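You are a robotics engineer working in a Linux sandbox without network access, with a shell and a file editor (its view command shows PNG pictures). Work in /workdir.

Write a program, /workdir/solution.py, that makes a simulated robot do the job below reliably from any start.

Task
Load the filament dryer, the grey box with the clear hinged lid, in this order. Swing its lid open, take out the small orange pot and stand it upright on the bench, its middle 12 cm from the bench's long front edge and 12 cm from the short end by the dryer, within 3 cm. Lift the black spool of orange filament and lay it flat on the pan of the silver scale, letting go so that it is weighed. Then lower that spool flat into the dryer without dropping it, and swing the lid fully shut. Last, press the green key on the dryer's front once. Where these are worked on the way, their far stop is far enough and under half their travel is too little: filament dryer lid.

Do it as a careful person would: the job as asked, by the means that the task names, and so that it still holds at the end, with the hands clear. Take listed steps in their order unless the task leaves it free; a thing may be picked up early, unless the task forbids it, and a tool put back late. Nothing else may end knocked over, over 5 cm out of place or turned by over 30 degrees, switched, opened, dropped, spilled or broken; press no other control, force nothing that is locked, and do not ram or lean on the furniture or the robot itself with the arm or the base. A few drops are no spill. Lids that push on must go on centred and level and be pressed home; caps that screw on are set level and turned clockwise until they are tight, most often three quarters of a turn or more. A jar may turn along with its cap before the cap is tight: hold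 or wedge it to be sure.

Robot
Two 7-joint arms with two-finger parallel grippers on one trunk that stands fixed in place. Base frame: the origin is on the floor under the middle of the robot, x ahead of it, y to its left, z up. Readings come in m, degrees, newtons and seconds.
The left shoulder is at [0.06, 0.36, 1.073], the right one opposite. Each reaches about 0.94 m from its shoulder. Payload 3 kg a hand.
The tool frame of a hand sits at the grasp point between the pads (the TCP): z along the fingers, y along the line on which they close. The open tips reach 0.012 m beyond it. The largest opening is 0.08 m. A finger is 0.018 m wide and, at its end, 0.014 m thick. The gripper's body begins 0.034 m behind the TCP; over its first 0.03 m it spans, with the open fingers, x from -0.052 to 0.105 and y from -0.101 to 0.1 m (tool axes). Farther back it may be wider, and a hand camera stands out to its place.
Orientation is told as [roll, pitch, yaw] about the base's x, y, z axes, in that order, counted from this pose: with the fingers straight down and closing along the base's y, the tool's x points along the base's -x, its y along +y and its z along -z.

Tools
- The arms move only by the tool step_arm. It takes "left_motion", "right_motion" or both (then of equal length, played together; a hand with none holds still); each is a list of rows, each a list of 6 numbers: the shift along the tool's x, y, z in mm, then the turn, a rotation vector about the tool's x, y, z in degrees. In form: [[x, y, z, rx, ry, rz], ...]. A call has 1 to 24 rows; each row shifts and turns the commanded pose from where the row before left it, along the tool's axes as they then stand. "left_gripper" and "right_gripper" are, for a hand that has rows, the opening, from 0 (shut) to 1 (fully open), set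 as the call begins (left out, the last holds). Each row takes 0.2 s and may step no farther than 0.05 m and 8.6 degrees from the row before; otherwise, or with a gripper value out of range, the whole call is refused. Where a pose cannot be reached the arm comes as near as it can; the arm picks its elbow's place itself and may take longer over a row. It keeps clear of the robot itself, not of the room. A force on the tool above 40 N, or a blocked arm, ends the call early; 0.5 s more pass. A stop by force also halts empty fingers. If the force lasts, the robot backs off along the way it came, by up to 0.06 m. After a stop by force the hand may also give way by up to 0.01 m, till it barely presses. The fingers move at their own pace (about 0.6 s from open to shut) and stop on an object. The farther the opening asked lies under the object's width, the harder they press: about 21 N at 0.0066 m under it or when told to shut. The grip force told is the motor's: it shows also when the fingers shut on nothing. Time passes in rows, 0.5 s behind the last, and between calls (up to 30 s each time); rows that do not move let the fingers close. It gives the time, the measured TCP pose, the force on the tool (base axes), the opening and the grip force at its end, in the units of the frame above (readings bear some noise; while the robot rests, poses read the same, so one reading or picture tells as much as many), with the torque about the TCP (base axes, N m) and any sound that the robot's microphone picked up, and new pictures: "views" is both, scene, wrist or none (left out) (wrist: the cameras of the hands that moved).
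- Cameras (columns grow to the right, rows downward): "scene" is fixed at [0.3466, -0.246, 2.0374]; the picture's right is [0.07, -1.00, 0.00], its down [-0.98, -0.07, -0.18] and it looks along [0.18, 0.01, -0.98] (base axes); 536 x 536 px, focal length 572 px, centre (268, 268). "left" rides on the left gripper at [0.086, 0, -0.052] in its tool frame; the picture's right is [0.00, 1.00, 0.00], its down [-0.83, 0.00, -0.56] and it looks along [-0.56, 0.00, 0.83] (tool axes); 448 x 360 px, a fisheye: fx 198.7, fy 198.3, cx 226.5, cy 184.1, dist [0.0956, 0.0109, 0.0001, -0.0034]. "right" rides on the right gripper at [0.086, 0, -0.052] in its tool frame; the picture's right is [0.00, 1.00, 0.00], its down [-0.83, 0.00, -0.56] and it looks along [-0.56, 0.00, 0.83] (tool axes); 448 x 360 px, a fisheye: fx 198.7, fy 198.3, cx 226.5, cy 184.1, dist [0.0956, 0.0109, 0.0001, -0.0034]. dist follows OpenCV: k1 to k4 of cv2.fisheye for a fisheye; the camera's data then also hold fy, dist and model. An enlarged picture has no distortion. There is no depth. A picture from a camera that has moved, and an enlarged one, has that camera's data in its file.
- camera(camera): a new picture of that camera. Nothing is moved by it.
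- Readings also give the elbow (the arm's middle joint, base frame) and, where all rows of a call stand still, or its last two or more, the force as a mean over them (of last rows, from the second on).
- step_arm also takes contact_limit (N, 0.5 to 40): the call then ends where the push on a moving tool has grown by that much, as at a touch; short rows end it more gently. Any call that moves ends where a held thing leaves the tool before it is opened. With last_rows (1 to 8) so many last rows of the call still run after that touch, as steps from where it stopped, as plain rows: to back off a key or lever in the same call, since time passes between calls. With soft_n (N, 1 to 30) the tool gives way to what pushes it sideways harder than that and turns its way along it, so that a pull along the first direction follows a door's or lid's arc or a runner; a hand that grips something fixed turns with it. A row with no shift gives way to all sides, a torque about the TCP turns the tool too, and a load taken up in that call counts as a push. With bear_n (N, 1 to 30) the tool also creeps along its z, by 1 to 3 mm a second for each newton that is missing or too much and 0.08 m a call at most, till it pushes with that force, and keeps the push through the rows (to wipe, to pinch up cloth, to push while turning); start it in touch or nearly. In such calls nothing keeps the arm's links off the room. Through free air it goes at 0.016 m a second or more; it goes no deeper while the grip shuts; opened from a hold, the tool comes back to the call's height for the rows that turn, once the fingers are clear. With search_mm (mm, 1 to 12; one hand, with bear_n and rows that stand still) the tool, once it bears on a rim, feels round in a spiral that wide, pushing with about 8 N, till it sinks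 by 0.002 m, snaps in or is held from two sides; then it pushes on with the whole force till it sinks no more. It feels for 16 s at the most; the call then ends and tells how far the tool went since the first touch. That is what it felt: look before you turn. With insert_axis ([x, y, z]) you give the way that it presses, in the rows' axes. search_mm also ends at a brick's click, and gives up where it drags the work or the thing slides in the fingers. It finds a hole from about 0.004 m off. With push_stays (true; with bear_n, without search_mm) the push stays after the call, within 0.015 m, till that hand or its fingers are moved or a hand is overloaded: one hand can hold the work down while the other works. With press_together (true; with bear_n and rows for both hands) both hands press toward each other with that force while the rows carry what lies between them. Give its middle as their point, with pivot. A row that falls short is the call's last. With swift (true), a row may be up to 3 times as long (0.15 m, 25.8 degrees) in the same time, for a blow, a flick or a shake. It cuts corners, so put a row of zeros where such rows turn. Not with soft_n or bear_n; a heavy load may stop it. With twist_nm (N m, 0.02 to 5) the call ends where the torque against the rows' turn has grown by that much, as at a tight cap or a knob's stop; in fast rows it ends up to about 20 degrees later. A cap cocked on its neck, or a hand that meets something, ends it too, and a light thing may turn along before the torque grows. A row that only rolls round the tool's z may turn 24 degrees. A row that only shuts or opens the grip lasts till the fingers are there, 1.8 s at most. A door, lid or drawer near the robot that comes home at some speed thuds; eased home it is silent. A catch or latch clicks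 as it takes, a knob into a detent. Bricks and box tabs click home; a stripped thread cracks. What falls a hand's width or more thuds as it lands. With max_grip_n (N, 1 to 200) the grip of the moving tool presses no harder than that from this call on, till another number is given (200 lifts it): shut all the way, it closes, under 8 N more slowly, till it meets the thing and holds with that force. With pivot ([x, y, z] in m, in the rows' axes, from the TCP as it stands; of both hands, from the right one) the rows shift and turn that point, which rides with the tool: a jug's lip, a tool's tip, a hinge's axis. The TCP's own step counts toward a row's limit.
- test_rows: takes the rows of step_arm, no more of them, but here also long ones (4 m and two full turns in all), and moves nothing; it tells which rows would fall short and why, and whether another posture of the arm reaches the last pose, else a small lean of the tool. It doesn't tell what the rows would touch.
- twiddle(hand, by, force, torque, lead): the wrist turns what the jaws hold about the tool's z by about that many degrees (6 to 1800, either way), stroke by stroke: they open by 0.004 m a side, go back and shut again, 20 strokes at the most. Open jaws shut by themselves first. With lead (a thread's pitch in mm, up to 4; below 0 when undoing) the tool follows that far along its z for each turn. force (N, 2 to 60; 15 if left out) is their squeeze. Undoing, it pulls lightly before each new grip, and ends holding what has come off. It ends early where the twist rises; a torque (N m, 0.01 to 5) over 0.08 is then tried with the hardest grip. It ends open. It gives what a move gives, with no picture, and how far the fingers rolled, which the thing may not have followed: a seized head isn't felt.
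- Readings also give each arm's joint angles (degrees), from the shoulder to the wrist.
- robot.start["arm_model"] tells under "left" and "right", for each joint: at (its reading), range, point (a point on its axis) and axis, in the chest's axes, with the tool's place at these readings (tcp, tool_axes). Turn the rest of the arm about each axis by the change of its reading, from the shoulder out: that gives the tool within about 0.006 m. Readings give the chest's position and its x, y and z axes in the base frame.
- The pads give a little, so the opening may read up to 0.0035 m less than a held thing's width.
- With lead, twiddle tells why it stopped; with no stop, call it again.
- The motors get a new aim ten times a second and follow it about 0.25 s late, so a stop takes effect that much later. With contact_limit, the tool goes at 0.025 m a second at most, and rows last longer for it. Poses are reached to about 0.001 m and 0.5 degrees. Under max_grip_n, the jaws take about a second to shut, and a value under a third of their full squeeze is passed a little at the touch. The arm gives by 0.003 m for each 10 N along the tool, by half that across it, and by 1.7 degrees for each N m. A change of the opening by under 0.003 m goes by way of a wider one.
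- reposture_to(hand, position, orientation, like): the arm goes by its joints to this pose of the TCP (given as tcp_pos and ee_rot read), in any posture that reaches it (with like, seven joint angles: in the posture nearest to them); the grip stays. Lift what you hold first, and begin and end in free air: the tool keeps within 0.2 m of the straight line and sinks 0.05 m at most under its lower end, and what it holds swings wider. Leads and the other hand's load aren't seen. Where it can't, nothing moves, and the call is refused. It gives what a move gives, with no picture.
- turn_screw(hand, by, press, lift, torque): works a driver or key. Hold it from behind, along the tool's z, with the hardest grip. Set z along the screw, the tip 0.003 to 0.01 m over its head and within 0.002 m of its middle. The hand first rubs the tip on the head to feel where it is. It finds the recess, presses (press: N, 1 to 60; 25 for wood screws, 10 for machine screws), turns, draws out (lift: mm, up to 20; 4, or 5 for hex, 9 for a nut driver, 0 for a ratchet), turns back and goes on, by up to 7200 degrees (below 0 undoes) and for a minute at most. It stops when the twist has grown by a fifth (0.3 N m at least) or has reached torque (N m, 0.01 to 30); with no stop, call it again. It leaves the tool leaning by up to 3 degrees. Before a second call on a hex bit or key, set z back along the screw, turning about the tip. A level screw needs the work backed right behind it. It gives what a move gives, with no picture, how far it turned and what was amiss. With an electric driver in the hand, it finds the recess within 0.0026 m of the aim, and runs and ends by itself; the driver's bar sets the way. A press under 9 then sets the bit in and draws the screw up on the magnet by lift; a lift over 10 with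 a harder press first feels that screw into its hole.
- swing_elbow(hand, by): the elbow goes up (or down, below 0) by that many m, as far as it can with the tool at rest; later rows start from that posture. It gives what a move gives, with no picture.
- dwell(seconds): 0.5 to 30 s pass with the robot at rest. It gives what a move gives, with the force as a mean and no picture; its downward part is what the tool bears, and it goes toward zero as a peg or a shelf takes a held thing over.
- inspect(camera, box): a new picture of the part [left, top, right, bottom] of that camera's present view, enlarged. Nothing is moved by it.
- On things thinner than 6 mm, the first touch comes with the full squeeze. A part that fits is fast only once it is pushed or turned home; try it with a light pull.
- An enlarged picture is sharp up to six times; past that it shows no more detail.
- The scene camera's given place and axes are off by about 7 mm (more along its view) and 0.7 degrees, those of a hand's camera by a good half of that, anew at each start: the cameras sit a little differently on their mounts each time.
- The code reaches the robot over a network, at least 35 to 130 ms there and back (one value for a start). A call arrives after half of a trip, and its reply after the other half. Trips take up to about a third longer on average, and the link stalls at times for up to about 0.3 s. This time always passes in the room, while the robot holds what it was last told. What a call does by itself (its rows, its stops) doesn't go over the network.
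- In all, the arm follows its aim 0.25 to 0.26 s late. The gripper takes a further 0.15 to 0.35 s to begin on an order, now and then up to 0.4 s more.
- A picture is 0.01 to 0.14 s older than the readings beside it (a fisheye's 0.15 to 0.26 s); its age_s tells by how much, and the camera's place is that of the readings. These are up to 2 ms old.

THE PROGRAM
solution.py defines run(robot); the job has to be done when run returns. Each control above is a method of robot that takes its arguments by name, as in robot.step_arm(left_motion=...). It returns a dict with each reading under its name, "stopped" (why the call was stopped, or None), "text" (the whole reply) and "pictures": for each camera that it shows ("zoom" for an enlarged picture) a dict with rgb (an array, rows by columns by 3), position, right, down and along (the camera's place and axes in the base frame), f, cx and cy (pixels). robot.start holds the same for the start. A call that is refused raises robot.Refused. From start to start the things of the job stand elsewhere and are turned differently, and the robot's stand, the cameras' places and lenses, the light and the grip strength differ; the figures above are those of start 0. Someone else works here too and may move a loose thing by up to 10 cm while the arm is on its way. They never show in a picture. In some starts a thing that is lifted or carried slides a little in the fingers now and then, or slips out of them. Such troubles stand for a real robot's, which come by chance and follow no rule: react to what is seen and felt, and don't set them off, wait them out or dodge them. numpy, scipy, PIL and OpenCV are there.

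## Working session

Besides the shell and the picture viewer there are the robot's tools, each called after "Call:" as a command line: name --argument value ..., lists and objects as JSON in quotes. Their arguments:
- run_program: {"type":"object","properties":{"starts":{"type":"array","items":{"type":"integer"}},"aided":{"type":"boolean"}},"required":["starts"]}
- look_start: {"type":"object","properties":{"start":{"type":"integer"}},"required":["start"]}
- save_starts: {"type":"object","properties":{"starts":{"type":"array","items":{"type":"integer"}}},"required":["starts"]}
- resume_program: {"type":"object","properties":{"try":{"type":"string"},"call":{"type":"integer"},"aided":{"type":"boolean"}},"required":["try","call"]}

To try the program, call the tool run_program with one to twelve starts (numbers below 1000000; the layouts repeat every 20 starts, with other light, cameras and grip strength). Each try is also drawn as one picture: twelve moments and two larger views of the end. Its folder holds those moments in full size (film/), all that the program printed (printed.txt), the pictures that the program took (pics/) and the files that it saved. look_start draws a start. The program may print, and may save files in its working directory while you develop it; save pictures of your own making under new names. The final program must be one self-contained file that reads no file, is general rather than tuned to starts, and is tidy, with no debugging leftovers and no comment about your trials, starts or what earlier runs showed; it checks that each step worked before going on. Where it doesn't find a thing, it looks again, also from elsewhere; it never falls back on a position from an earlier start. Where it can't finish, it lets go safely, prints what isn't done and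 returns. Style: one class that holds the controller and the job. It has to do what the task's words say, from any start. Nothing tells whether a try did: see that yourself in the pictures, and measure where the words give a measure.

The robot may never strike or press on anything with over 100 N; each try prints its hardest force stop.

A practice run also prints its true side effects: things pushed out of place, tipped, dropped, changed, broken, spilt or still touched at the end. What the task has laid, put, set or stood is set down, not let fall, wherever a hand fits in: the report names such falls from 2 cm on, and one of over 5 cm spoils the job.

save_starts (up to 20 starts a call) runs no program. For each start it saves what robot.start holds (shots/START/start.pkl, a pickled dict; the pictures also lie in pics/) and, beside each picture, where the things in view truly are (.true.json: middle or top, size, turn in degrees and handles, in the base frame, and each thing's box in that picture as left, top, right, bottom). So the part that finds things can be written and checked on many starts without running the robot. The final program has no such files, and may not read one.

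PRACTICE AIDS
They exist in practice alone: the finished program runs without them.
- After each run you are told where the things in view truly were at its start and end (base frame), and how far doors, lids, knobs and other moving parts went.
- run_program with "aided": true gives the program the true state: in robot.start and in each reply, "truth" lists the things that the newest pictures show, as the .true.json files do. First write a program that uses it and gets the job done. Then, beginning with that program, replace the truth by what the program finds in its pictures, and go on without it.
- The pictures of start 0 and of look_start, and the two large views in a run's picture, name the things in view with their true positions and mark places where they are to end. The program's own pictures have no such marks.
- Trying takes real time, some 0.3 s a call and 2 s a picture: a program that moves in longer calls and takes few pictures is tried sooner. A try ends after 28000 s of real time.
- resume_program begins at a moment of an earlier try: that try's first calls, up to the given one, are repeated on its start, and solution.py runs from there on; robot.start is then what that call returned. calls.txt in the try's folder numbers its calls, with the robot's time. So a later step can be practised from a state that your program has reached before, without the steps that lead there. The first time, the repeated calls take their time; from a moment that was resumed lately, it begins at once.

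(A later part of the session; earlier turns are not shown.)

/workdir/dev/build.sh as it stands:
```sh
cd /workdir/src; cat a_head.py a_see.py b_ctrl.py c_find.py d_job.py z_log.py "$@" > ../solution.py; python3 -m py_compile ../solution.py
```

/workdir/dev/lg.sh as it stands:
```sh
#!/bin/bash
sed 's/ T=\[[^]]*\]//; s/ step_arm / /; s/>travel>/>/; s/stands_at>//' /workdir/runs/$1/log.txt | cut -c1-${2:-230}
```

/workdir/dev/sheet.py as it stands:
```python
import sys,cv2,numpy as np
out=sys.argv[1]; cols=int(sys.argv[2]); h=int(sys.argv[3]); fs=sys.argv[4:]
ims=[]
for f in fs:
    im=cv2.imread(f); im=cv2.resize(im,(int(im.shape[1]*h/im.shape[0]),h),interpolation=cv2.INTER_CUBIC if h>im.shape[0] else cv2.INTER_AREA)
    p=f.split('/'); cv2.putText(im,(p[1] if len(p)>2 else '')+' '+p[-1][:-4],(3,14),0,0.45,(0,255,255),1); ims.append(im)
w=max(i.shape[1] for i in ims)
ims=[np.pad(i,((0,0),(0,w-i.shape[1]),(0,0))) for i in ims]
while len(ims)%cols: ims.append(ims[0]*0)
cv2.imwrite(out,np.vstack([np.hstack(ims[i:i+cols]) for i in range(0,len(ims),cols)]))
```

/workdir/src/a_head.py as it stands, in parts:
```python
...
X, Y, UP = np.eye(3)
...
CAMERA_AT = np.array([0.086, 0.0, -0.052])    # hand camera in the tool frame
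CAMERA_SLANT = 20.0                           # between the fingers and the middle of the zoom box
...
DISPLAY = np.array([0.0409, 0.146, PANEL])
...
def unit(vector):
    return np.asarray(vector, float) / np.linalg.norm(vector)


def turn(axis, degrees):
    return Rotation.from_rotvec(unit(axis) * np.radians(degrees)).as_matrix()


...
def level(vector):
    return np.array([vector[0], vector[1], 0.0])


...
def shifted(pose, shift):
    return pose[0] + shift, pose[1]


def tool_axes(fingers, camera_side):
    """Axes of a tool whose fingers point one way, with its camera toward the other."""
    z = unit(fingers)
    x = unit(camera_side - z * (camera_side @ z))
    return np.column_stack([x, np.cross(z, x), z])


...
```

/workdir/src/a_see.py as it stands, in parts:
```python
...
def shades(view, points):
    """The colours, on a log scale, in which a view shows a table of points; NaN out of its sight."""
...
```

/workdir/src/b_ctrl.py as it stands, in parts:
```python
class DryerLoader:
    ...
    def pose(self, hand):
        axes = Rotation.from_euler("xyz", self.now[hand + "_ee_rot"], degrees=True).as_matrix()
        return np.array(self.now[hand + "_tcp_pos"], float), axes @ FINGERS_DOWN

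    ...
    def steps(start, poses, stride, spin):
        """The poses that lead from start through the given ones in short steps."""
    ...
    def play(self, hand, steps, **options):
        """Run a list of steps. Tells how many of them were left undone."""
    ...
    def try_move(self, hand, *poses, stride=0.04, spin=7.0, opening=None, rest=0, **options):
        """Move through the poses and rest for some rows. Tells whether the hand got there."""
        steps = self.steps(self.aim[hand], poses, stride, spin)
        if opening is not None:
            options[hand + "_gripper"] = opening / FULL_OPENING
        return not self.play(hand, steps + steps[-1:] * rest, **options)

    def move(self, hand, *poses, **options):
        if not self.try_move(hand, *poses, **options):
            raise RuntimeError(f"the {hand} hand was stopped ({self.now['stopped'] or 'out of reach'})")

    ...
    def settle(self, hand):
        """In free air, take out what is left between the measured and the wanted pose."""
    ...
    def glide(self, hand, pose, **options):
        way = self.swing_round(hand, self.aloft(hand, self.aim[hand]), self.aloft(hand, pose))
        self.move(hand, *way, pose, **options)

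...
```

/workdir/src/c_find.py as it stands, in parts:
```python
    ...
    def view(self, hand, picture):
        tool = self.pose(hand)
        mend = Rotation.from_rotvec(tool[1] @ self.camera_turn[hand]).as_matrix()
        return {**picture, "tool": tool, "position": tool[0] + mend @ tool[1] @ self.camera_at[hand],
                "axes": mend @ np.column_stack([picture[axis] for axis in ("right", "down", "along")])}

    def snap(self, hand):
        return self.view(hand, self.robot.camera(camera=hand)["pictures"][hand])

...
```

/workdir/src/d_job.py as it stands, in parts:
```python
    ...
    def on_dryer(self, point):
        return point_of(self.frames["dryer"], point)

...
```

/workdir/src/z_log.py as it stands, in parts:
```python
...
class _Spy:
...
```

Call:
resume_program --try "035_start5" --call 141 --aided true

```text
start 5: the program ran to its end; ended at 410 s after 63 calls; force stops 0; side effects: none; picture: runs/037_start5/film.png
truly, at the start (base frame, m): filament dryer lid middle [0.901, -0.434, 0.879], turned to -0.0 degrees (shut 0.0, open 100.0); printed desiccant pot middle [0.877, -0.41, 0.824], turned -135.0 degrees; bench front strip top [1.004, 0.552, 0.76], turned -135.0 degrees; part-used orange filament spool middle [0.708, 0.274, 0.792], turned -173.0 degrees; kitchen scale pan top [0.819, -0.041, 0.778], turned -135.0 degrees; filament dryer well top [0.905, -0.438, 0.794], turned -135.0 degrees; filament dryer key middle [0.752, -0.387, 0.823], slid to -0.0 (shut 0.0, open 0.003)
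truly, at the end (base frame, m): filament dryer lid middle [0.901, -0.434, 0.879], turned to -0.0 degrees (shut 0.0, open 100.0); printed desiccant pot middle [0.412, -0.029, 0.79], turned -113.0 degrees; bench front strip top [1.004, 0.552, 0.76], turned -135.0 degrees; part-used orange filament spool middle [0.906, -0.437, 0.826], turned 118.0 degrees; kitchen scale pan top [0.819, -0.041, 0.778], turned -135.0 degrees; filament dryer key middle [0.752, -0.387, 0.823], slid to -0.0 (shut 0.0, open 0.003); marker pen cap middle [0.703, -0.329, 0.769], turned 51.0 degrees; marker pen middle [0.737, -0.287, 0.769], turned 51.0 degrees; filament dryer middle [0.891, -0.424, 0.812], turned -135.0 degrees; printed bracket middle [0.845, -0.223, 0.78], turned -84.0 degrees; cleaning cloth middle [0.587, -0.212, 0.763], its own corners [[0.58, -0.104, 0.761], [0.575, -0.109, 0.763], [0.579, -0.111, 0.764], [0.583, -0.111, 0.766]], 27% lying open; printed bracket middle [0.909, -0.173, 0.78], turned -101.0 degrees; printed gear middle [0.962, -0.113, 0.768], turned -118.0 degrees; printed knob middle [0.658, -0.064, 0.772], turned -33.0 degrees; filament dryer cord middle [1.077, -0.48, 0.791]; kitchen scale middle [0.806, -0.028, 0.769], turned -135.0 degrees
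truly, parts that move: filament dryer lid turns from 0 (shut) to 100 (open) degrees: -0 at the start, -0 to 84.5 on the way, -0 at the end; filament dryer key slides from 0 (shut) to 3 (open) mm: -0 at the start, -0 to 3 on the way, -0 at the end; kitchen scale tare button slides from 0 (shut) to 2 (open) mm: -0 at the start, -0 to -0 on the way, -0 at the end
3.0 [0.7684, -0.3675, 0.8438] [0.3, 0.4, 0.8] []
3.5 [0.7685, -0.3674, 0.8438] [-0.2, -0.3, -0.3] []
4.0 [0.7685, -0.3675, 0.8438] [0.2, 0.5, -0.3] []
4.5 [0.7685, -0.3675, 0.8429] [0.4, -0.7, 0.6] []
5.0 [0.7685, -0.3675, 0.8429] [0.0, -0.1, -1.2] []
5.5 [0.7685, -0.3675, 0.8417] [-0.5, 0.0, -0.4] []
6.0 [0.7684, -0.3673, 0.8409] [-1.1, 0.6, 1.0] []
6.5 [0.7684, -0.3673, 0.8409] [-1.1, 0.3, 0.1] []
7.0 [0.7684, -0.3673, 0.8409] [0.5, -0.3, 0.0] []
7.5 [0.7684, -0.3676, 0.8401] [-0.1, -0.1, 0.2] []
8.0 [0.7685, -0.3675, 0.8393] [0.0, 0.0, 1.6] []
8.5 [0.7685, -0.3674, 0.8388] [0.4, -0.1, 2.1] ['heard: click']
9.0 [0.7685, -0.3674, 0.8388] [0.5, 0.0, 1.4] []
9.5 [0.7685, -0.3674, 0.8383] [1.5, -0.1, 2.2] []
10.0 [0.7684, -0.3676, 0.8377] [0.5, 0.4, 1.6] []
10.5 [0.7684, -0.3675, 0.8374] [0.7, -0.3, 2.1] []
11.0 [0.7684, -0.3675, 0.8372] [0.5, -0.7, 4.8] []
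11.5 [0.7684, -0.3675, 0.8372] [-0.2, -0.1, 5.0] []
12.0 [0.7684, -0.3675, 0.8372] [0.5, 0.1, 4.2] []
11.5 [0.7684, -0.3675, 0.8372] [0.4, 0.0, 5.6] []
11.0 [0.7684, -0.3675, 0.8373] [0.2, -0.1, 3.4] []
10.5 [0.7684, -0.3675, 0.8373] [0.0, -0.5, 3.2] []
10.0 [0.7684, -0.3675, 0.8378] [-0.2, -0.2, 2.5] []
9.5 [0.7684, -0.3675, 0.8379] [-0.1, -0.8, 2.1] []
9.0 [0.7682, -0.3674, 0.8386] [0.1, -0.1, 2.3] []
8.5 [0.7682, -0.3674, 0.839] [1.2, -0.3, 0.5] []
8.0 [0.769, -0.3673, 0.8396] [-1.3, 0.2, 0.3] []
7.5 [0.769, -0.3673, 0.8399] [-1.1, -0.5, 0.6] []
7.0 [0.769, -0.3673, 0.8401] [0.2, 0.2, -0.4] []
6.5 [0.7688, -0.3674, 0.8411] [-0.1, -0.3, 0.1] []
6.0 [0.7689, -0.3674, 0.8411] [-0.4, 0.2, 0.0] []
5.5 [0.7689, -0.3674, 0.8411] [-0.1, 0.9, 0.3] []
5.0 [0.7689, -0.3672, 0.8422] [0.4, 0.3, -1.0] []
4.5 [0.7688, -0.3672, 0.8422] [-0.9, -0.1, 0.0] []
4.0 [0.7691, -0.3674, 0.8431] [-0.1, 0.9, 0.3] []
3.5 [0.7689, -0.3676, 0.844] [0.7, -0.5, 0.1] []
3.0 [0.7689, -0.3676, 0.844] [-0.8, -0.8, -0.7] []
bear 0 [0.7671, -0.3658, 0.8371] [-1.0, -1.1, 6.2] ['heard: click']
bear 1 [0.7679, -0.3669, 0.8375] [-1.2, -0.5, 7.4] ['heard: click']
bear 2 [0.7678, -0.3694, 0.8377] [-1.2, 0.4, 5.8] ['heard: click']
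bear 3 [0.7669, -0.3665, 0.8373] [-1.5, -0.7, 6.8] ['heard: click']
bear 4 [0.7648, -0.367, 0.8371] [-2.2, -0.7, 5.3] ['heard: click']
bear 5 [0.7668, -0.3669, 0.8375] [0.3, -0.2, 3.6] ['heard: click']
```

```bash
cd /workdir; ls runs/037_start5; python3 dev/sheet.py /tmp/s.png 4 160 runs/037_start5/d_*.png
```

```text
calls.txt
d_a.png
d_b0.png
d_b1.png
d_b2.png
d_b3.png
d_b4.png
d_b5.png
film
film.png
log.txt
pics
printed.txt
solution.py
truth.json
```

View /tmp/s.png

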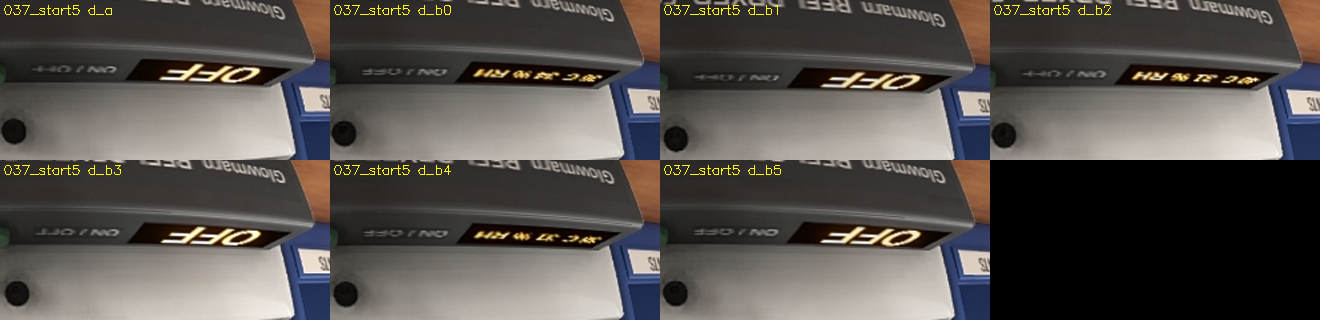

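```bash
cd /workdir; cat > dev/e42.py <<'E'


def run(robot):
    s=DryerLoader(_Spy(robot)); h='right'; s.bench_z=0.76
    top=s.aim[h]
    def show(tag):
        v=s.snap(h); cv2.imwrite(f'd_{tag}.png', v['rgb'][100:220,200:448,::-1])
    s.move(h,shifted(top,0.04*UP),rest=2); show('0')
    for k in range(4):
        s.move(h,shifted(top,-0.002*UP),rest=2)
        s.try_move(h,shifted(top,-0.014*UP),stride=0.001,contact_limit=4.5)
        print('limit',k,s.now['time_s'],s.now['right_tcp_pos'], s.now['right_ft_force'], [l for l in s.now['text'].split('\n') if 'heard' in l or 'stop' in l])
        s.move(h,shifted(top,0.04*UP),rest=2); print([l for l in s.now['text'].split('\n') if 'heard' in l]); show(f'c{k}')
        if k==0:
            robot.dwell(seconds=10); show('c0w')
E
bash dev/build.sh ../dev/e42.py
```

```text
(no output)
```

Call:
resume_program --try "035_start5" --call 141 --aided true

```text
start 5: the program ran to its end; ended at 373 s after 20 calls; force stops 0; side effects: none; picture: runs/038_start5/film.png
truly, at the start (base frame, m): filament dryer lid middle [0.901, -0.434, 0.879], turned to -0.0 degrees (shut 0.0, open 100.0); printed desiccant pot middle [0.877, -0.41, 0.824], turned -135.0 degrees; bench front strip top [1.004, 0.552, 0.76], turned -135.0 degrees; part-used orange filament spool middle [0.708, 0.274, 0.792], turned -173.0 degrees; kitchen scale pan top [0.819, -0.041, 0.778], turned -135.0 degrees; filament dryer well top [0.905, -0.438, 0.794], turned -135.0 degrees; filament dryer key middle [0.752, -0.387, 0.823], slid to -0.0 (shut 0.0, open 0.003)
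truly, at the end (base frame, m): filament dryer lid middle [0.901, -0.434, 0.879], turned to -0.0 degrees (shut 0.0, open 100.0); printed desiccant pot middle [0.412, -0.029, 0.79], turned -113.0 degrees; bench front strip top [1.004, 0.552, 0.76], turned -135.0 degrees; part-used orange filament spool middle [0.906, -0.437, 0.826], turned 118.0 degrees; kitchen scale pan top [0.819, -0.041, 0.778], turned -135.0 degrees; filament dryer key middle [0.752, -0.387, 0.823], slid to -0.0 (shut 0.0, open 0.003); marker pen cap middle [0.703, -0.329, 0.769], turned 51.0 degrees; marker pen middle [0.737, -0.287, 0.769], turned 51.0 degrees; filament dryer middle [0.891, -0.424, 0.812], turned -135.0 degrees; printed bracket middle [0.845, -0.223, 0.78], turned -84.0 degrees; cleaning cloth middle [0.587, -0.212, 0.763], its own corners [[0.58, -0.104, 0.761], [0.575, -0.109, 0.763], [0.579, -0.111, 0.764], [0.583, -0.111, 0.766]], 27% lying open; printed bracket middle [0.909, -0.173, 0.78], turned -101.0 degrees; printed gear middle [0.962, -0.113, 0.768], turned -118.0 degrees; printed knob middle [0.658, -0.064, 0.772], turned -33.0 degrees; filament dryer cord middle [1.077, -0.48, 0.791]; kitchen scale middle [0.806, -0.028, 0.769], turned -135.0 degrees
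truly, parts that move: filament dryer lid turns from 0 (shut) to 100 (open) degrees: -0 at the start, -0 to -0 on the way, -0 at the end; filament dryer key slides from 0 (shut) to 3 (open) mm: -0 at the start, -0 to 2.6 on the way, -0 at the end
limit 0 343.9 [0.7684, -0.3669, 0.838] [1.5, -0.5, 2.3] ['heard: click', "stopped in row 12 (right hand): the force on the tool changed by as much as was asked; the commanded pose now lies on the row's line, as far along as the tool got"]
[]
limit 1 360.3 [0.7681, -0.3665, 0.838] [-0.7, -0.1, 2.0] ['heard: click, click', "stopped in row 11 (right hand): the force on the tool changed by as much as was asked; the commanded pose now lies on the row's line, as far along as the tool got"]
[]
limit 2 366.0 [0.7683, -0.3668, 0.8379] [0.8, 0.0, 2.9] ['heard: click', "stopped in row 12 (right hand): the force on the tool changed by as much as was asked; the commanded pose now lies on the row's line, as far along as the tool got"]
[]
limit 3 371.7 [0.7679, -0.3676, 0.838] [0.6, 0.1, 1.4] ['heard: click', "stopped in row 11 (right hand): the force on the tool changed by as much as was asked; the commanded pose now lies on the row's line, as far along as the tool got"]
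[]
```

```bash
cd /workdir; python3 dev/sheet.py /tmp/s.png 3 160 runs/038_start5/d_*.png
```

```text
(no output)
```

View /tmp/s.png

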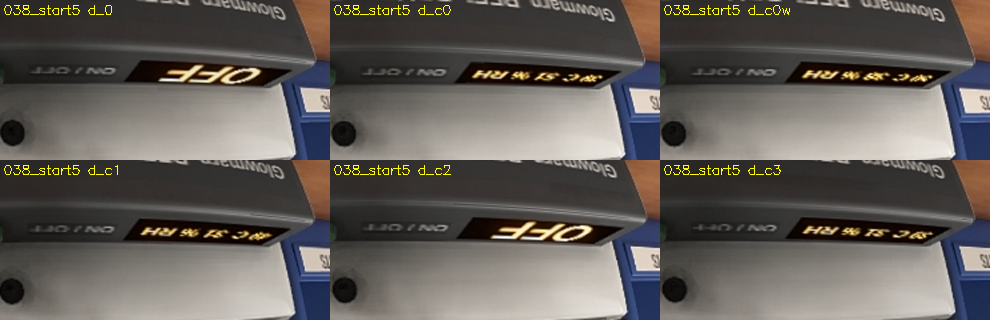

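```bash
cd /workdir; cat > dev/e43.py <<'E'


def run(robot):
    s=DryerLoader(_Spy(robot)); h='right'; s.bench_z=0.76
    s.frames['dryer']=np.array([0.905,-0.438,0.76]),turn(UP,45)
    top=s.aim[h]; z0=0.8402
    rng=np.random.default_rng(0)
    def at(rise, off=0): return level(top[0]+off)+UP*(z0+rise), top[1]
    def state():
        v=s.snap(h); g=v['rgb'][100:220,200:448,0].astype('f')
        if s.idle_display is None: s.idle_display=g[45:78,100:210]; cv2.imwrite('idle.png', s.idle_display)
        return cv2.matchTemplate(g,s.idle_display,cv2.TM_CCOEFF_NORMED).max()
    def heard(): return ''.join(l for l in s.now['text'].split('\n') if 'heard' in l)
    s.move(h,at(0.045),rest=2); on=state()<0.85
    def trial(tag, fn):
        nonlocal on
        off=level(rng.normal(0,0.0012,3)); dz=rng.uniform(-0.0015,0.0015)
        s.move(h,at(0.005+dz,off),rest=1); info=fn(off,dz); s.move(h,at(0.045),rest=1); info+=' / '+heard()
        l=state(); new=l<0.85
        print(tag, f'dz {dz*1000:.1f}', 'ok' if new!=on else 'MISS', round(float(l),2), info); on=new
    def plain(depth,stride,hold):
        def fn(off,dz):
            st=s.steps(s.aim[h],[at(-depth+dz,off)],stride,7); st+=st[-1:]*hold
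            s.play(h,st+[at(0.012,off)]); return heard()
        return fn
    def split(depth,stride):
        def fn(off,dz):
            s.move(h,at(-depth+dz,off),stride=stride); return f"{s.now['right_tcp_pos'][2]} {s.now['right_ft_force']} {heard()}"
        return fn
    def bear(off,dz):
        s.play(h,[s.aim[h]]*7,bear_n=6,insert_axis=(s.aim[h][1].T @ -UP).tolist()); s.aim[h]=s.pose(h); return heard()
    for k in range(14): trial('split',split(0.0055,0.003))
    for k in range(14): trial('plain',plain(0.0055,0.003,2))
    for k in range(14): trial('bear',bear)
E
bash dev/build.sh ../dev/e43.py
```

```text
(no output)
```

Call:
resume_program --try "035_start5" --call 141 --aided true

```text
start 5: the program ran to its end; ended at 509 s after 170 calls; force stops 0; side effects: none; picture: runs/039_start5/film.png
truly, at the start (base frame, m): filament dryer lid middle [0.901, -0.434, 0.879], turned to -0.0 degrees (shut 0.0, open 100.0); printed desiccant pot middle [0.877, -0.41, 0.824], turned -135.0 degrees; bench front strip top [1.004, 0.552, 0.76], turned -135.0 degrees; part-used orange filament spool middle [0.708, 0.274, 0.792], turned -173.0 degrees; kitchen scale pan top [0.819, -0.041, 0.778], turned -135.0 degrees; filament dryer well top [0.905, -0.438, 0.794], turned -135.0 degrees; filament dryer key middle [0.752, -0.387, 0.823], slid to -0.0 (shut 0.0, open 0.003)
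truly, at the end (base frame, m): filament dryer lid middle [0.901, -0.434, 0.879], turned to -0.0 degrees (shut 0.0, open 100.0); printed desiccant pot middle [0.412, -0.029, 0.79], turned -113.0 degrees; bench front strip top [1.004, 0.552, 0.76], turned -135.0 degrees; part-used orange filament spool middle [0.907, -0.437, 0.826], turned 118.0 degrees; kitchen scale pan top [0.819, -0.041, 0.778], turned -135.0 degrees; filament dryer key middle [0.752, -0.387, 0.823], slid to -0.0 (shut 0.0, open 0.003); marker pen cap middle [0.703, -0.329, 0.769], turned 51.0 degrees; marker pen middle [0.737, -0.287, 0.769], turned 51.0 degrees; filament dryer middle [0.891, -0.424, 0.812], turned -135.0 degrees; printed bracket middle [0.845, -0.223, 0.78], turned -84.0 degrees; cleaning cloth middle [0.587, -0.212, 0.763], its own corners [[0.58, -0.104, 0.761], [0.575, -0.109, 0.763], [0.579, -0.111, 0.764], [0.583, -0.111, 0.766]], 27% lying open; printed bracket middle [0.909, -0.173, 0.78], turned -101.0 degrees; printed gear middle [0.962, -0.113, 0.768], turned -118.0 degrees; printed knob middle [0.658, -0.064, 0.772], turned -33.0 degrees; filament dryer cord middle [1.077, -0.48, 0.791]; kitchen scale middle [0.806, -0.028, 0.769], turned -135.0 degrees
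truly, parts that move: filament dryer lid turns from 0 (shut) to 100 (open) degrees: -0 at the start, -0 to -0 on the way, -0 at the end; filament dryer key slides from 0 (shut) to 3 (open) mm: -0 at the start, -0 to 3 on the way, -0 at the end
[ WARN:0@4.024] global loadsave.cpp:1063 imwrite_ Unsupported depth image for selected encoder is fallbacked to CV_8U.
split dz -1.5 ok 0.51 0.8371 [0.8, -1.8, 7.3] heard: click / 
split dz 0.7 ok 0.97 0.8373 [-0.3, 1.0, 6.6] heard: click / 
split dz -1.5 ok 0.52 0.8372 [-1.7, 1.3, 9.4] heard: click / 
split dz -1.0 ok 0.97 0.8374 [1.9, -0.8, 6.3] heard: click / 
split dz -0.2 ok 0.51 0.8375 [-4.3, -0.2, 6.5] heard: click / 
split dz 0.4 ok 0.98 0.8372 [-0.1, -1.6, 4.8] heard: click / 
split dz 1.4 ok 0.5 0.8378 [-0.6, -0.1, 4.0] heard: click / 
split dz -0.3 ok 0.92 0.8371 [2.2, 0.5, 5.0] heard: click / 
split dz -0.6 ok 0.51 0.8374 [1.7, -1.0, 7.2] heard: click / 
split dz -0.4 ok 0.95 0.8373 [0.0, 0.0, 6.7] heard: click / 
split dz -0.5 ok 0.5 0.837 [-1.6, 0.7, 5.4] heard: click / 
split dz 0.4 ok 0.93 0.8377 [0.2, -0.5, 2.9] heard: click / 
split dz -0.8 ok 0.5 0.8371 [-1.6, 0.6, 8.5] heard: click / 
split dz -1.0 ok 0.96 0.8373 [-1.5, -0.1, 8.0] heard: click / 
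plain dz -1.3 ok 0.54 heard: click / 
plain dz 0.2 ok 0.98 heard: click / 
plain dz 1.3 MISS 0.95 heard: click / 
plain dz 1.3 ok 0.51 heard: click / 
plain dz 1.5 MISS 0.52 heard: click, click / 
plain dz -0.0 ok 0.96 heard: click / 
plain dz 0.7 ok 0.52 heard: click / 
plain dz 0.7 ok 0.94 heard: click / 
plain dz 1.1 ok 0.52 heard: click / 
plain dz 1.4 ok 0.94 heard: click / 
plain dz -0.8 ok 0.52 heard: click / 
plain dz 0.1 ok 0.97 heard: click / 
plain dz 0.7 ok 0.52 heard: click / 
plain dz -1.5 ok 0.96 heard: click / 
bear dz -1.3 ok 0.52 heard: click / 
bear dz -0.2 ok 0.95 heard: click / 
bear dz -0.8 ok 0.5 heard: click / 
bear dz 0.3 ok 0.95 heard: click / 
bear dz -0.6 ok 0.51 heard: click / 
bear dz 1.4 ok 0.94 heard: click / 
bear dz 1.0 ok 0.5 heard: click / 
bear dz -1.4 ok 0.94 heard: click / 
bear dz -1.5 ok 0.5 heard: click / 
bear dz -0.7 ok 0.95 heard: click / 
bear dz 1.1 ok 0.52 heard: click / 
bear dz -0.0 ok 0.97 heard: click / 
bear dz -0.7 ok 0.5 heard: click / 
bear dz -0.5 ok 0.94 heard: click /
```

```bash
cd /workdir; python3 - <<'E'
s=open('dev/e43.py').read()
s=s[:s.index("    for k in range(14): trial('split'")]
s+='''    for k in range(40): trial('A',split(0.007,0.004))
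    for k in range(40): trial('B',split(0.007,0.02))
'''
s=s.replace("default_rng(0)","default_rng(1)").replace("; cv2.imwrite('idle.png', s.idle_display)","")
open('dev/e44.py','w').write(s)
E
bash dev/build.sh ../dev/e44.py
```

```text
(no output)
```

Call:
resume_program --try "035_start5" --call 141 --aided true

```text
start 5: the program crashed; ended at 503 s after 184 calls; force stops 1, the hardest at 40 N; side effects: dryer key is still touched; picture: runs/040_start5/film.png
truly, at the start (base frame, m): filament dryer lid middle [0.901, -0.434, 0.879], turned to -0.0 degrees (shut 0.0, open 100.0); printed desiccant pot middle [0.877, -0.41, 0.824], turned -135.0 degrees; bench front strip top [1.004, 0.552, 0.76], turned -135.0 degrees; part-used orange filament spool middle [0.708, 0.274, 0.792], turned -173.0 degrees; kitchen scale pan top [0.819, -0.041, 0.778], turned -135.0 degrees; filament dryer well top [0.905, -0.438, 0.794], turned -135.0 degrees; filament dryer key middle [0.752, -0.387, 0.823], slid to -0.0 (shut 0.0, open 0.003)
truly, at the end (base frame, m): filament dryer lid middle [0.901, -0.434, 0.879], turned to -0.0 degrees (shut 0.0, open 100.0); printed desiccant pot middle [0.412, -0.029, 0.79], turned -113.0 degrees; bench front strip top [1.004, 0.552, 0.76], turned -135.0 degrees; part-used orange filament spool middle [0.906, -0.437, 0.826], turned 118.0 degrees; kitchen scale pan top [0.819, -0.041, 0.778], turned -135.0 degrees; filament dryer key middle [0.752, -0.387, 0.82], slid to 0.0023 (shut 0.0, open 0.003); marker pen cap middle [0.703, -0.329, 0.769], turned 51.0 degrees; marker pen middle [0.737, -0.287, 0.769], turned 51.0 degrees; filament dryer middle [0.891, -0.424, 0.812], turned -135.0 degrees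; printed bracket middle [0.845, -0.223, 0.78], turned -84.0 degrees; cleaning cloth middle [0.587, -0.212, 0.763], its own corners [[0.58, -0.104, 0.761], [0.575, -0.109, 0.763], [0.579, -0.111, 0.764], [0.583, -0.111, 0.766]], 27% lying open; printed bracket middle [0.909, -0.173, 0.78], turned -101.0 degrees; filament dryer cord middle [1.077, -0.48, 0.791]; printed gear middle [0.962, -0.113, 0.768], turned -118.0 degrees; printed knob middle [0.658, -0.064, 0.772], turned -33.0 degrees; kitchen scale middle [0.806, -0.028, 0.769], turned -135.0 degrees
truly, parts that move: filament dryer lid turns from 0 (shut) to 100 (open) degrees: -0 at the start, -0 to -0 on the way, -0 at the end; filament dryer key slides from 0 (shut) to 3 (open) mm: -0 at the start, -0 to 3 on the way, 2.3 at the end
, -0.5, 7.6] heard: click / 
A dz -0.3 ok 0.94 0.8375 [-1.9, 0.1, 4.9] heard: click / 
A dz -1.2 ok 0.54 0.8373 [-1.5, -1.1, 7.3] heard: click / 
A dz 0.5 ok 0.96 0.8374 [1.4, -0.3, 4.8] heard: click / 
A dz 0.9 ok 0.52 0.8376 [0.0, -2.2, 4.5] heard: click / 
A dz 1.5 ok 0.98 0.8374 [0.1, 0.1, 1.5] heard: click / 
A dz -0.7 ok 0.52 0.8372 [1.0, -1.7, 6.8] heard: click / 
A dz -0.4 ok 0.95 0.8373 [0.0, -0.1, 7.7] heard: click / 
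A dz 0.3 ok 0.53 0.8376 [-0.2, -0.2, 3.1] heard: click / 
A dz -0.2 ok 0.96 0.8369 [-1.3, -0.4, 6.0] heard: click / 
A dz -0.6 ok 0.54 0.8369 [0.0, 0.1, 3.9] heard: click / 
A dz 1.4 ok 0.98 0.8374 [0.3, 0.0, 4.1] heard: click / 
A dz 0.3 ok 0.53 0.8375 [-0.1, -0.5, 4.3] heard: click / 
A dz -1.3 ok 0.92 0.8372 [-0.9, -0.1, 7.9] heard: click / 
A dz 0.0 ok 0.52 0.8375 [0.7, -1.2, 4.9] heard: click / 
A dz 0.1 ok 0.97 0.8374 [-0.7, 0.0, 3.1] heard: click / 
A dz -0.6 ok 0.52 0.8369 [0.9, -0.4, 5.3] heard: click / 
A dz -0.8 ok 0.91 0.8373 [-1.2, -0.1, 5.4] heard: click / 
A dz 0.4 ok 0.53 0.8374 [0.7, -0.7, 2.4] heard: click / 
B dz -0.3 ok 0.92 0.8371 [-0.6, -0.7, 2.8] heard: click / 
B dz 0.8 ok 0.53 0.8372 [1.2, -0.4, 3.0] heard: click / 
B dz -0.4 ok 0.93 0.8372 [0.6, 0.0, 5.4] heard: click / 
B dz 1.4 ok 0.53 0.8376 [-0.2, 1.4, 2.3] heard: click / 
B dz -0.9 ok 0.95 0.8373 [0.3, -0.2, 4.9] heard: click / 
Traceback (most recent call last):
  File "solution.py", line 1013, in run
    for k in range(40): trial('B',split(0.007,0.02))
                        ~~~~~^^^^^^^^^^^^^^^^^^^^^^^
  File "solution.py", line 998, in trial
    s.move(h,at(0.005+dz,off),rest=1); info=fn(off,dz); s.move(h,at(0.045),rest=1); info+=' / '+heard()
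                                            ~~^^^^^^^^
  File "solution.py", line 1008, in fn
    s.move(h,at(-depth+dz,off),stride=stride); return f"{s.now['right_tcp_pos'][2]} {s.now['right_ft_force']} {heard()}"
    ~~~~~~^^^^^^^^^^^^^^^^^^^^^^^^^^^^^^^^^^^
  File "solution.py", line 381, in move
    raise RuntimeError(f"the {hand} hand was stopped ({self.now['stopped'] or 'out of reach'})")
RuntimeError: the right hand was stopped (stopped in row 1 (right hand): the force on the tool passed its limit at 40 N (the readings are from after the stop); the commanded pose is now the measured one)
```

```bash
cd /workdir; head -42 runs/040_start5/printed.txt; dev/lg.sh 040_start5 260 | tail -12
```

```text
A dz 1.3 ok 0.52 0.8373 [1.2, -2.0, 5.3] heard: click / 
A dz -0.3 ok 0.97 0.8372 [-2.4, -1.8, 8.9] heard: click / 
A dz 0.1 ok 0.53 0.8372 [-3.9, 0.1, 8.3] heard: click / 
A dz -0.1 ok 0.97 0.8377 [1.1, -0.9, 6.9] heard: click / 
A dz -0.7 MISS 0.94 0.8376 [-3.4, -0.9, 8.9] heard: click / 
A dz 1.4 ok 0.52 0.8376 [0.3, -0.7, 3.1] heard: click / 
A dz -0.7 ok 0.99 0.8374 [-1.5, -0.7, 10.4] heard: click / 
A dz 0.4 ok 0.51 0.8374 [-1.8, 0.3, 6.1] heard: click / 
A dz -1.4 ok 0.98 0.8372 [-1.8, -0.5, 9.7] heard: click / 
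A dz 0.4 ok 0.5 0.8375 [1.1, -0.1, 5.5] heard: click / 
A dz 1.0 ok 0.97 0.8378 [-1.1, -0.3, 6.2] heard: click / 
A dz -1.1 ok 0.52 0.8373 [1.9, -0.7, 4.7] heard: click / 
A dz -0.9 ok 0.94 0.8374 [-2.1, -0.3, 7.4] heard: click / 
A dz 1.1 ok 0.52 0.8377 [0.8, -0.7, 4.1] heard: click / 
A dz -0.7 ok 0.93 0.8371 [-2.3, -1.0, 8.2] heard: click / 
A dz 1.0 ok 0.53 0.8377 [0.8, -0.3, 2.1] heard: click / 
A dz 0.9 ok 0.95 0.8374 [-0.8, -0.1, 6.6] heard: click / 
A dz 1.2 ok 0.54 0.8378 [-0.7, -0.4, 5.0] heard: click / 
A dz 0.5 ok 0.93 0.8374 [-1.8, -1.6, 6.6] heard: click / 
A dz 0.5 ok 0.54 0.8372 [0.2, -0.8, 6.6] heard: click / 
A dz 1.0 ok 0.95 0.8374 [0.6, -0.4, 5.2] heard: click / 
A dz -0.4 ok 0.52 0.8373 [0.8, -0.5, 7.6] heard: click / 
A dz -0.3 ok 0.94 0.8375 [-1.9, 0.1, 4.9] heard: click / 
A dz -1.2 ok 0.54 0.8373 [-1.5, -1.1, 7.3] heard: click / 
A dz 0.5 ok 0.96 0.8374 [1.4, -0.3, 4.8] heard: click / 
A dz 0.9 ok 0.52 0.8376 [0.0, -2.2, 4.5] heard: click / 
A dz 1.5 ok 0.98 0.8374 [0.1, 0.1, 1.5] heard: click / 
A dz -0.7 ok 0.52 0.8372 [1.0, -1.7, 6.8] heard: click / 
A dz -0.4 ok 0.95 0.8373 [0.0, -0.1, 7.7] heard: click / 
A dz 0.3 ok 0.53 0.8376 [-0.2, -0.2, 3.1] heard: click / 
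A dz -0.2 ok 0.96 0.8369 [-1.3, -0.4, 6.0] heard: click / 
A dz -0.6 ok 0.54 0.8369 [0.0, 0.1, 3.9] heard: click / 
A dz 1.4 ok 0.98 0.8374 [0.3, 0.0, 4.1] heard: click / 
A dz 0.3 ok 0.53 0.8375 [-0.1, -0.5, 4.3] heard: click / 
A dz -1.3 ok 0.92 0.8372 [-0.9, -0.1, 7.9] heard: click / 
A dz 0.0 ok 0.52 0.8375 [0.7, -1.2, 4.9] heard: click / 
A dz 0.1 ok 0.97 0.8374 [-0.7, 0.0, 3.1] heard: click / 
A dz -0.6 ok 0.52 0.8369 [0.9, -0.4, 5.3] heard: click / 
A dz -0.8 ok 0.91 0.8373 [-1.2, -0.1, 5.4] heard: click / 
A dz 0.4 ok 0.53 0.8374 [0.7, -0.7, 2.4] heard: click / 
B dz -0.3 ok 0.92 0.8371 [-0.6, -0.7, 2.8] heard: click / 
B dz 0.8 ok 0.53 0.8372 [1.2, -0.4, 3.0] heard: click / 
173 trial r t=494.6 p=[0.7711, -0.3725, 0.8873] F=[-1.1, -1.0, -0.4] w=0.04/0.1 q=[33, 41, -37, 107, -34, 16, 85] 
174 trial>state>snap camera
175 trial r t=495.7 p=[0.7696, -0.3713, 0.8486] F=[0.0, -0.5, -0.5] w=0.04/0.1 q=[33, 45, -36, 106, -36, 13, 90] 
176 trial>fn r t=496.4 p=[0.7702, -0.3712, 0.8376] F=[-0.2, 1.4, 2.3] w=0.0396/0.2 q=[32, 47, -36, 105, -36, 12, 90] ['heard: click']
177 trial r t=497.6 p=[0.7694, -0.3719, 0.8882] F=[1.2, 0.9, -0.5] w=0.0399/0.1 q=[33, 40, -36, 107, -36, 16, 86] 
178 trial>state>snap camera
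179 trial r t=498.8 p=[0.7697, -0.372, 0.8478] F=[0.6, -0.8, 0.2] w=0.0399/0.0 q=[33, 46, -36, 106, -36, 13, 89] 
180 trial>fn r t=499.6 p=[0.7689, -0.3732, 0.8373] F=[0.3, -0.2, 4.9] w=0.0398/0.1 q=[33, 47, -37, 105, -36, 12, 90] ['heard: click']
181 trial r t=500.8 p=[0.77, -0.3729, 0.8873] F=[-0.3, 0.2, 0.4] w=0.0399/0.0 q=[33, 40, -36, 107, -35, 16, 86] 
182 trial>state>snap camera
183 trial r t=501.8 p=[0.7712, -0.372, 0.8475] F=[0.6, 0.3, 0.2] w=0.0399/0.0 q=[33, 46, -36, 105, -35, 13, 88] 
184 trial>fn r t=502.8 p=[0.7702, -0.3719, 0.8384] F=[0.6, -0.1, 1.8] w=0.0399/0.0 q=[33, 47, -37, 105, -35, 12, 89] ['heard: click, click', 'stops so far: 1, the hardest at 40 N', 'stopped in row 1 (right hand): the force on the tool passed its limit at 40 N 
```

```bash
cd /workdir; cat > dev/e45.py <<'E'


def run(robot):
    s=DryerLoader(_Spy(robot)); h='right'; s.bench_z=0.76
    s.frames['dryer']=np.array([0.905,-0.438,0.76]),turn(UP,45)
    top=s.aim[h]; z0=0.8402
    def at(rise): return level(top[0])+UP*(z0+rise), top[1]
    def heard(): return ''.join(l for l in s.now['text'].split('\n') if 'heard' in l)
    target=s.on_dryer(DISPLAY); cam=target+np.array([-0.06,0.27,0.16])
    ax=tool_axes(unit(target-cam),UP)@turn(Y,CAMERA_SLANT)
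    s.glide('left',(cam-ax@CAMERA_AT,ax),rest=2)
    grid = DISPLAY + np.arange(-46, 47)[None, :, None] * 0.001 * -X + np.arange(-14, 15)[:, None, None] * 0.001 * Y
    tiles=[]
    def state(tag):
        v=s.snap('left'); o,a=s.frames['dryer']
        im=(np.exp(np.nan_to_num(shades(v,o+grid@a.T)))-20).clip(0,255).astype('u1')[...,::-1]
        im=cv2.resize(im,None,fx=1.6,fy=1.6); im=cv2.copyMakeBorder(im,14,0,0,2,0)
        cv2.putText(im,f"{tag} {s.now['right_tcp_pos'][2]:.4f} {heard()[7:]}",(1,11),0,0.36,(255,255,255)); tiles.append(im)
    state('0')
    for rep in range(3):
        for d in list(np.arange(0,5.6,0.5))+list(np.arange(5,-0.6,-0.5)):
            s.play(h,[at(-d*0.001)]*2); state(f'{d}')
    tiles+= [tiles[0]*0]*(-len(tiles)%8)
    cv2.imwrite('tiles.png',np.vstack([np.hstack(tiles[i:i+8]) for i in range(0,len(tiles),8)]))
    s.move(h,at(0.045))
E
bash dev/build.sh ../dev/e45.py
```

```text
(no output)
```

Call:
resume_program --try "035_start5" --call 141 --aided true

```text
start 5: the program crashed; ended at 346 s after 2 calls; force stops 0; side effects: none; picture: runs/041_start5/film.png
truly, at the start (base frame, m): filament dryer lid middle [0.901, -0.434, 0.879], turned to -0.0 degrees (shut 0.0, open 100.0); printed desiccant pot middle [0.877, -0.41, 0.824], turned -135.0 degrees; bench front strip top [1.004, 0.552, 0.76], turned -135.0 degrees; part-used orange filament spool middle [0.708, 0.274, 0.792], turned -173.0 degrees; kitchen scale pan top [0.819, -0.041, 0.778], turned -135.0 degrees; filament dryer well top [0.905, -0.438, 0.794], turned -135.0 degrees; filament dryer key middle [0.752, -0.387, 0.823], slid to -0.0 (shut 0.0, open 0.003)
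truly, at the end (base frame, m): filament dryer lid middle [0.901, -0.434, 0.879], turned to -0.0 degrees (shut 0.0, open 100.0); printed desiccant pot middle [0.412, -0.029, 0.79], turned -113.0 degrees; bench front strip top [1.004, 0.552, 0.76], turned -135.0 degrees; part-used orange filament spool middle [0.906, -0.437, 0.826], turned 118.0 degrees; kitchen scale pan top [0.819, -0.041, 0.778], turned -135.0 degrees; filament dryer key middle [0.752, -0.387, 0.823], slid to -0.0 (shut 0.0, open 0.003); marker pen cap middle [0.703, -0.329, 0.769], turned 51.0 degrees; marker pen middle [0.737, -0.287, 0.769], turned 51.0 degrees; filament dryer middle [0.891, -0.424, 0.812], turned -135.0 degrees; printed bracket middle [0.845, -0.223, 0.78], turned -84.0 degrees; printed knob middle [0.658, -0.064, 0.772], turned -33.0 degrees; kitchen scale middle [0.806, -0.028, 0.769], turned -135.0 degrees; cleaning cloth middle [0.587, -0.212, 0.763], its own corners [[0.58, -0.104, 0.761], [0.575, -0.109, 0.763], [0.579, -0.111, 0.764], [0.583, -0.111, 0.766]], 27% lying open; printed bracket middle [0.909, -0.173, 0.78], turned -101.0 degrees; printed test axle middle [0.856, 0.163, 0.782], turned -135.0 degrees; printed gear middle [0.962, -0.113, 0.768], turned -118.0 degrees
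truly, parts that move: filament dryer lid turns from 0 (shut) to 100 (open) degrees: -0 at the start, -0 to -0 on the way, -0 at the end; filament dryer key slides from 0 (shut) to 3 (open) mm: -0 at the start, -0 to -0 on the way, -0 at the end; kitchen scale tare button slides from 0 (shut) to 2 (open) mm: -0 at the start, -0 to -0 on the way, -0 at the end
Traceback (most recent call last):
  File "solution.py", line 991, in run
    s.glide('left',(cam-ax@CAMERA_AT,ax),rest=2)
    ~~~~~~~^^^^^^^^^^^^^^^^^^^^^^^^^^^^^^^^^^^^^
  File "solution.py", line 455, in glide
    self.move(hand, *way, pose, **options)
    ~~~~~~~~~^^^^^^^^^^^^^^^^^^^^^^^^^^^^^
  File "solution.py", line 381, in move
    raise RuntimeError(f"the {hand} hand was stopped ({self.now['stopped'] or 'out of reach'})")
RuntimeError: the left hand was stopped (out of reach)
```

View /workdir/runs/041_start5/tiles.png

```text
The path /workdir/runs/041_start5/tiles.png does not exist. Please provide a valid path.
```

```bash
cd /workdir; python3 - <<'E'
s=open('dev/e45.py').read()
s=s.replace("np.array([-0.06,0.27,0.16])","np.array([-0.14,0.36,0.22])")
s=s.replace("s.glide('left',(cam-ax@CAMERA_AT,ax),rest=2)","""try: s.glide('left',(cam-ax@CAMERA_AT,ax),rest=2)
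    except RuntimeError as e: print(e)
    cv2.imwrite('l.png',s.snap('left')['rgb'][...,::-1])""")
s=s.replace("v=s.snap('left'); o,a","v=s.view('left',robot.inspect(camera='left',box=[176,86,276,186])['pictures']['zoom']); o,a")
open('dev/e45.py','w').write(s)
E
bash dev/build.sh ../dev/e45.py
```

```text
(no output)
```

Call:
resume_program --try "035_start5" --call 141

```text
start 5: the program ran to its end; ended at 423 s after 149 calls; force stops 0; side effects: none; picture: runs/042_start5/film.png
truly, at the start (base frame, m): filament dryer lid middle [0.901, -0.434, 0.879], turned to -0.0 degrees (shut 0.0, open 100.0); printed desiccant pot middle [0.877, -0.41, 0.824], turned -135.0 degrees; bench front strip top [1.004, 0.552, 0.76], turned -135.0 degrees; part-used orange filament spool middle [0.708, 0.274, 0.792], turned -173.0 degrees; kitchen scale pan top [0.819, -0.041, 0.778], turned -135.0 degrees; filament dryer well top [0.905, -0.438, 0.794], turned -135.0 degrees; filament dryer key middle [0.752, -0.387, 0.823], slid to -0.0 (shut 0.0, open 0.003)
truly, at the end (base frame, m): filament dryer lid middle [0.901, -0.434, 0.879], turned to -0.0 degrees (shut 0.0, open 100.0); printed desiccant pot middle [0.412, -0.029, 0.79], turned -113.0 degrees; bench front strip top [1.004, 0.552, 0.76], turned -135.0 degrees; part-used orange filament spool middle [0.906, -0.437, 0.826], turned 118.0 degrees; kitchen scale pan top [0.819, -0.041, 0.778], turned -135.0 degrees; filament dryer key middle [0.752, -0.387, 0.823], slid to -0.0 (shut 0.0, open 0.003); marker pen cap middle [0.703, -0.329, 0.769], turned 51.0 degrees; marker pen middle [0.737, -0.287, 0.769], turned 51.0 degrees; filament dryer middle [0.891, -0.424, 0.812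], turned -135.0 degrees; printed bracket middle [0.845, -0.223, 0.78], turned -84.0 degrees; printed knob middle [0.658, -0.064, 0.772], turned -33.0 degrees; kitchen scale middle [0.806, -0.028, 0.769], turned -135.0 degrees; cleaning cloth middle [0.587, -0.212, 0.763], its own corners [[0.58, -0.104, 0.761], [0.575, -0.109, 0.763], [0.579, -0.111, 0.764], [0.583, -0.111, 0.766]], 27% lying open; printed bracket middle [0.909, -0.173, 0.78], turned -101.0 degrees; printed test axle middle [0.856, 0.163, 0.782], turned -135.0 degrees; printed gear middle [0.962, -0.113, 0.768], turned -118.0 degrees
truly, parts that move: filament dryer lid turns from 0 (shut) to 100 (open) degrees: -0 at the start, -0 to -0 on the way, -0 at the end; filament dryer key slides from 0 (shut) to 3 (open) mm: -0 at the start, -0 to 3 on the way, -0 at the end; kitchen scale tare button slides from 0 (shut) to 2 (open) mm: -0 at the start, -0 to -0 on the way, -0 at the end
the left hand was stopped (out of reach)
```

View /workdir/runs/042_start5/tiles.png

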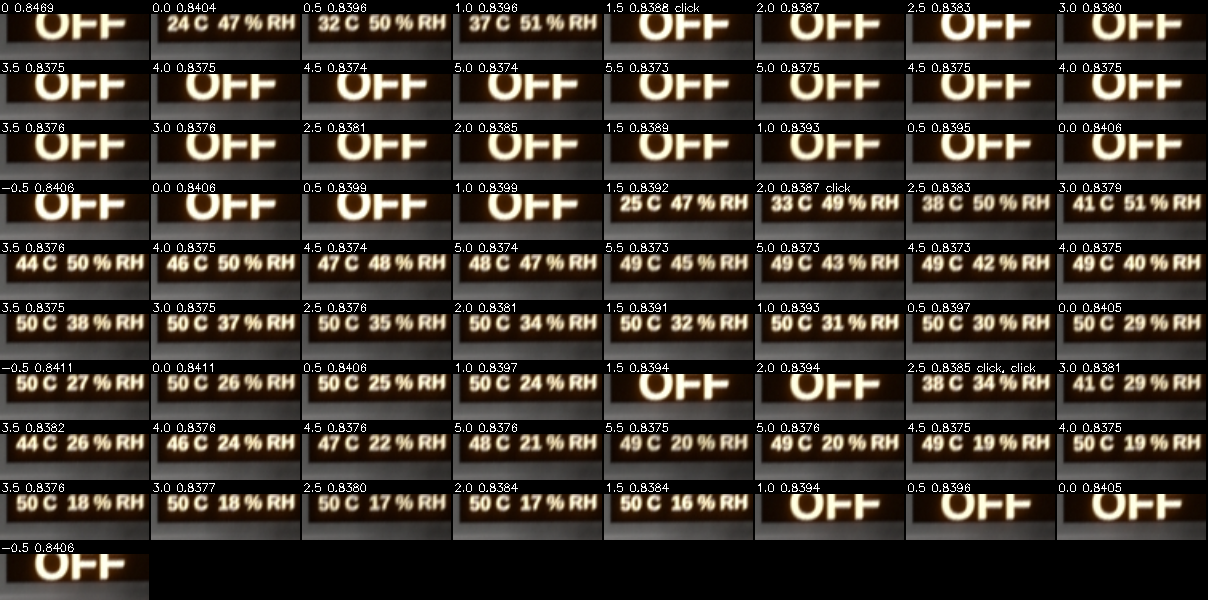

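```bash
cd /workdir; cat > dev/kh.py <<'E'


class KeyRig:
    def __init__(r, robot):
        r.robot=robot; r.s=s=DryerLoader(robot); s.bench_z=0.76
        s.frames['dryer']=np.array([0.905,-0.438,0.76]),turn(UP,45)
        r.top=s.aim['right']; r.rng=np.random.default_rng(3)
        target=s.on_dryer(DISPLAY); cam=target+np.array([-0.14,0.36,0.22])
        ax=tool_axes(unit(target-cam),UP)@turn(Y,CAMERA_SLANT)
        try: s.glide('left',(cam-ax@CAMERA_AT,ax),rest=2)
        except RuntimeError as e: pass
        r.idle=None; r.on=r.state()
    def state(r):
        s=r.s
        grid = DISPLAY + np.arange(-46, 47)[None, :, None] * 0.001 * -X + np.arange(-20, 12)[:, None, None] * 0.001 * Y
        v=s.view('left',r.robot.inspect(camera='left',box=[176,86,276,186])['pictures']['zoom']); o,a=s.frames['dryer']
        g=np.nan_to_num(shades(v,o+grid@a.T)[...,0]).astype('f')
        if r.idle is None: r.idle=g[4:-4,4:-4]
        r.like=cv2.matchTemplate(g,r.idle,cv2.TM_CCOEFF_NORMED).max()
        return r.like<0.92
    def at(r,rise,off=0): return level(r.top[0]+off)+UP*(0.8402+rise), r.top[1]
    def heard(r): return ''.join(l for l in r.s.now['text'].split('\n') if 'heard' in l).count('click')
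    def series(r,tag,n,fn):
        s=r.s; out=''; F=[]; likes=[]
        for k in range(n):
            off=level(r.rng.normal(0,0.0012,3)); dz=r.rng.uniform(-0.0015,0.0015)
            c,f=fn(off,dz,k); F.append(f); new=r.state(); likes.append(r.like)
            out+=('.' if c==1 else str(c)) if new!=r.on else f'[M{c} dz{dz*1000:.1f} {"on" if new else "off"}]'; r.on=new
        likes=np.array(likes)
        print(tag,out,'F',np.percentile(F,[0,50,100]).round(1),'like',likes[likes<0.92].max(initial=0).round(2),likes[likes>=0.92].min(initial=1).round(2),flush=True)
    def split(r,depth,stride,up=0.04):
        s=r.s; h='right'
        def fn(off,dz,k):
            s.move(h,r.at(0.005+dz,off))
            if k%8==0: s.settle(h)
            ok=s.try_move(h,r.at(-depth+dz,off),stride=stride); c=r.heard(); f=s.now['right_ft_force'][2] if ok else 40
            s.move(h,r.at(0.02),stride=up); return c+r.heard(), f
        return fn
E
cat > dev/e46.py <<'E'
def run(robot):
    r=KeyRig(robot)
    r.series('s1',60,r.split(0.0065,0.001))
    r.series('s2',100,r.split(0.0065,0.002))
    r.series('s4',100,r.split(0.0065,0.004))
    r.series('s6',100,r.split(0.0065,0.006))
E
bash dev/build.sh ../dev/kh.py ../dev/e46.py
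```

```text
(no output)
```

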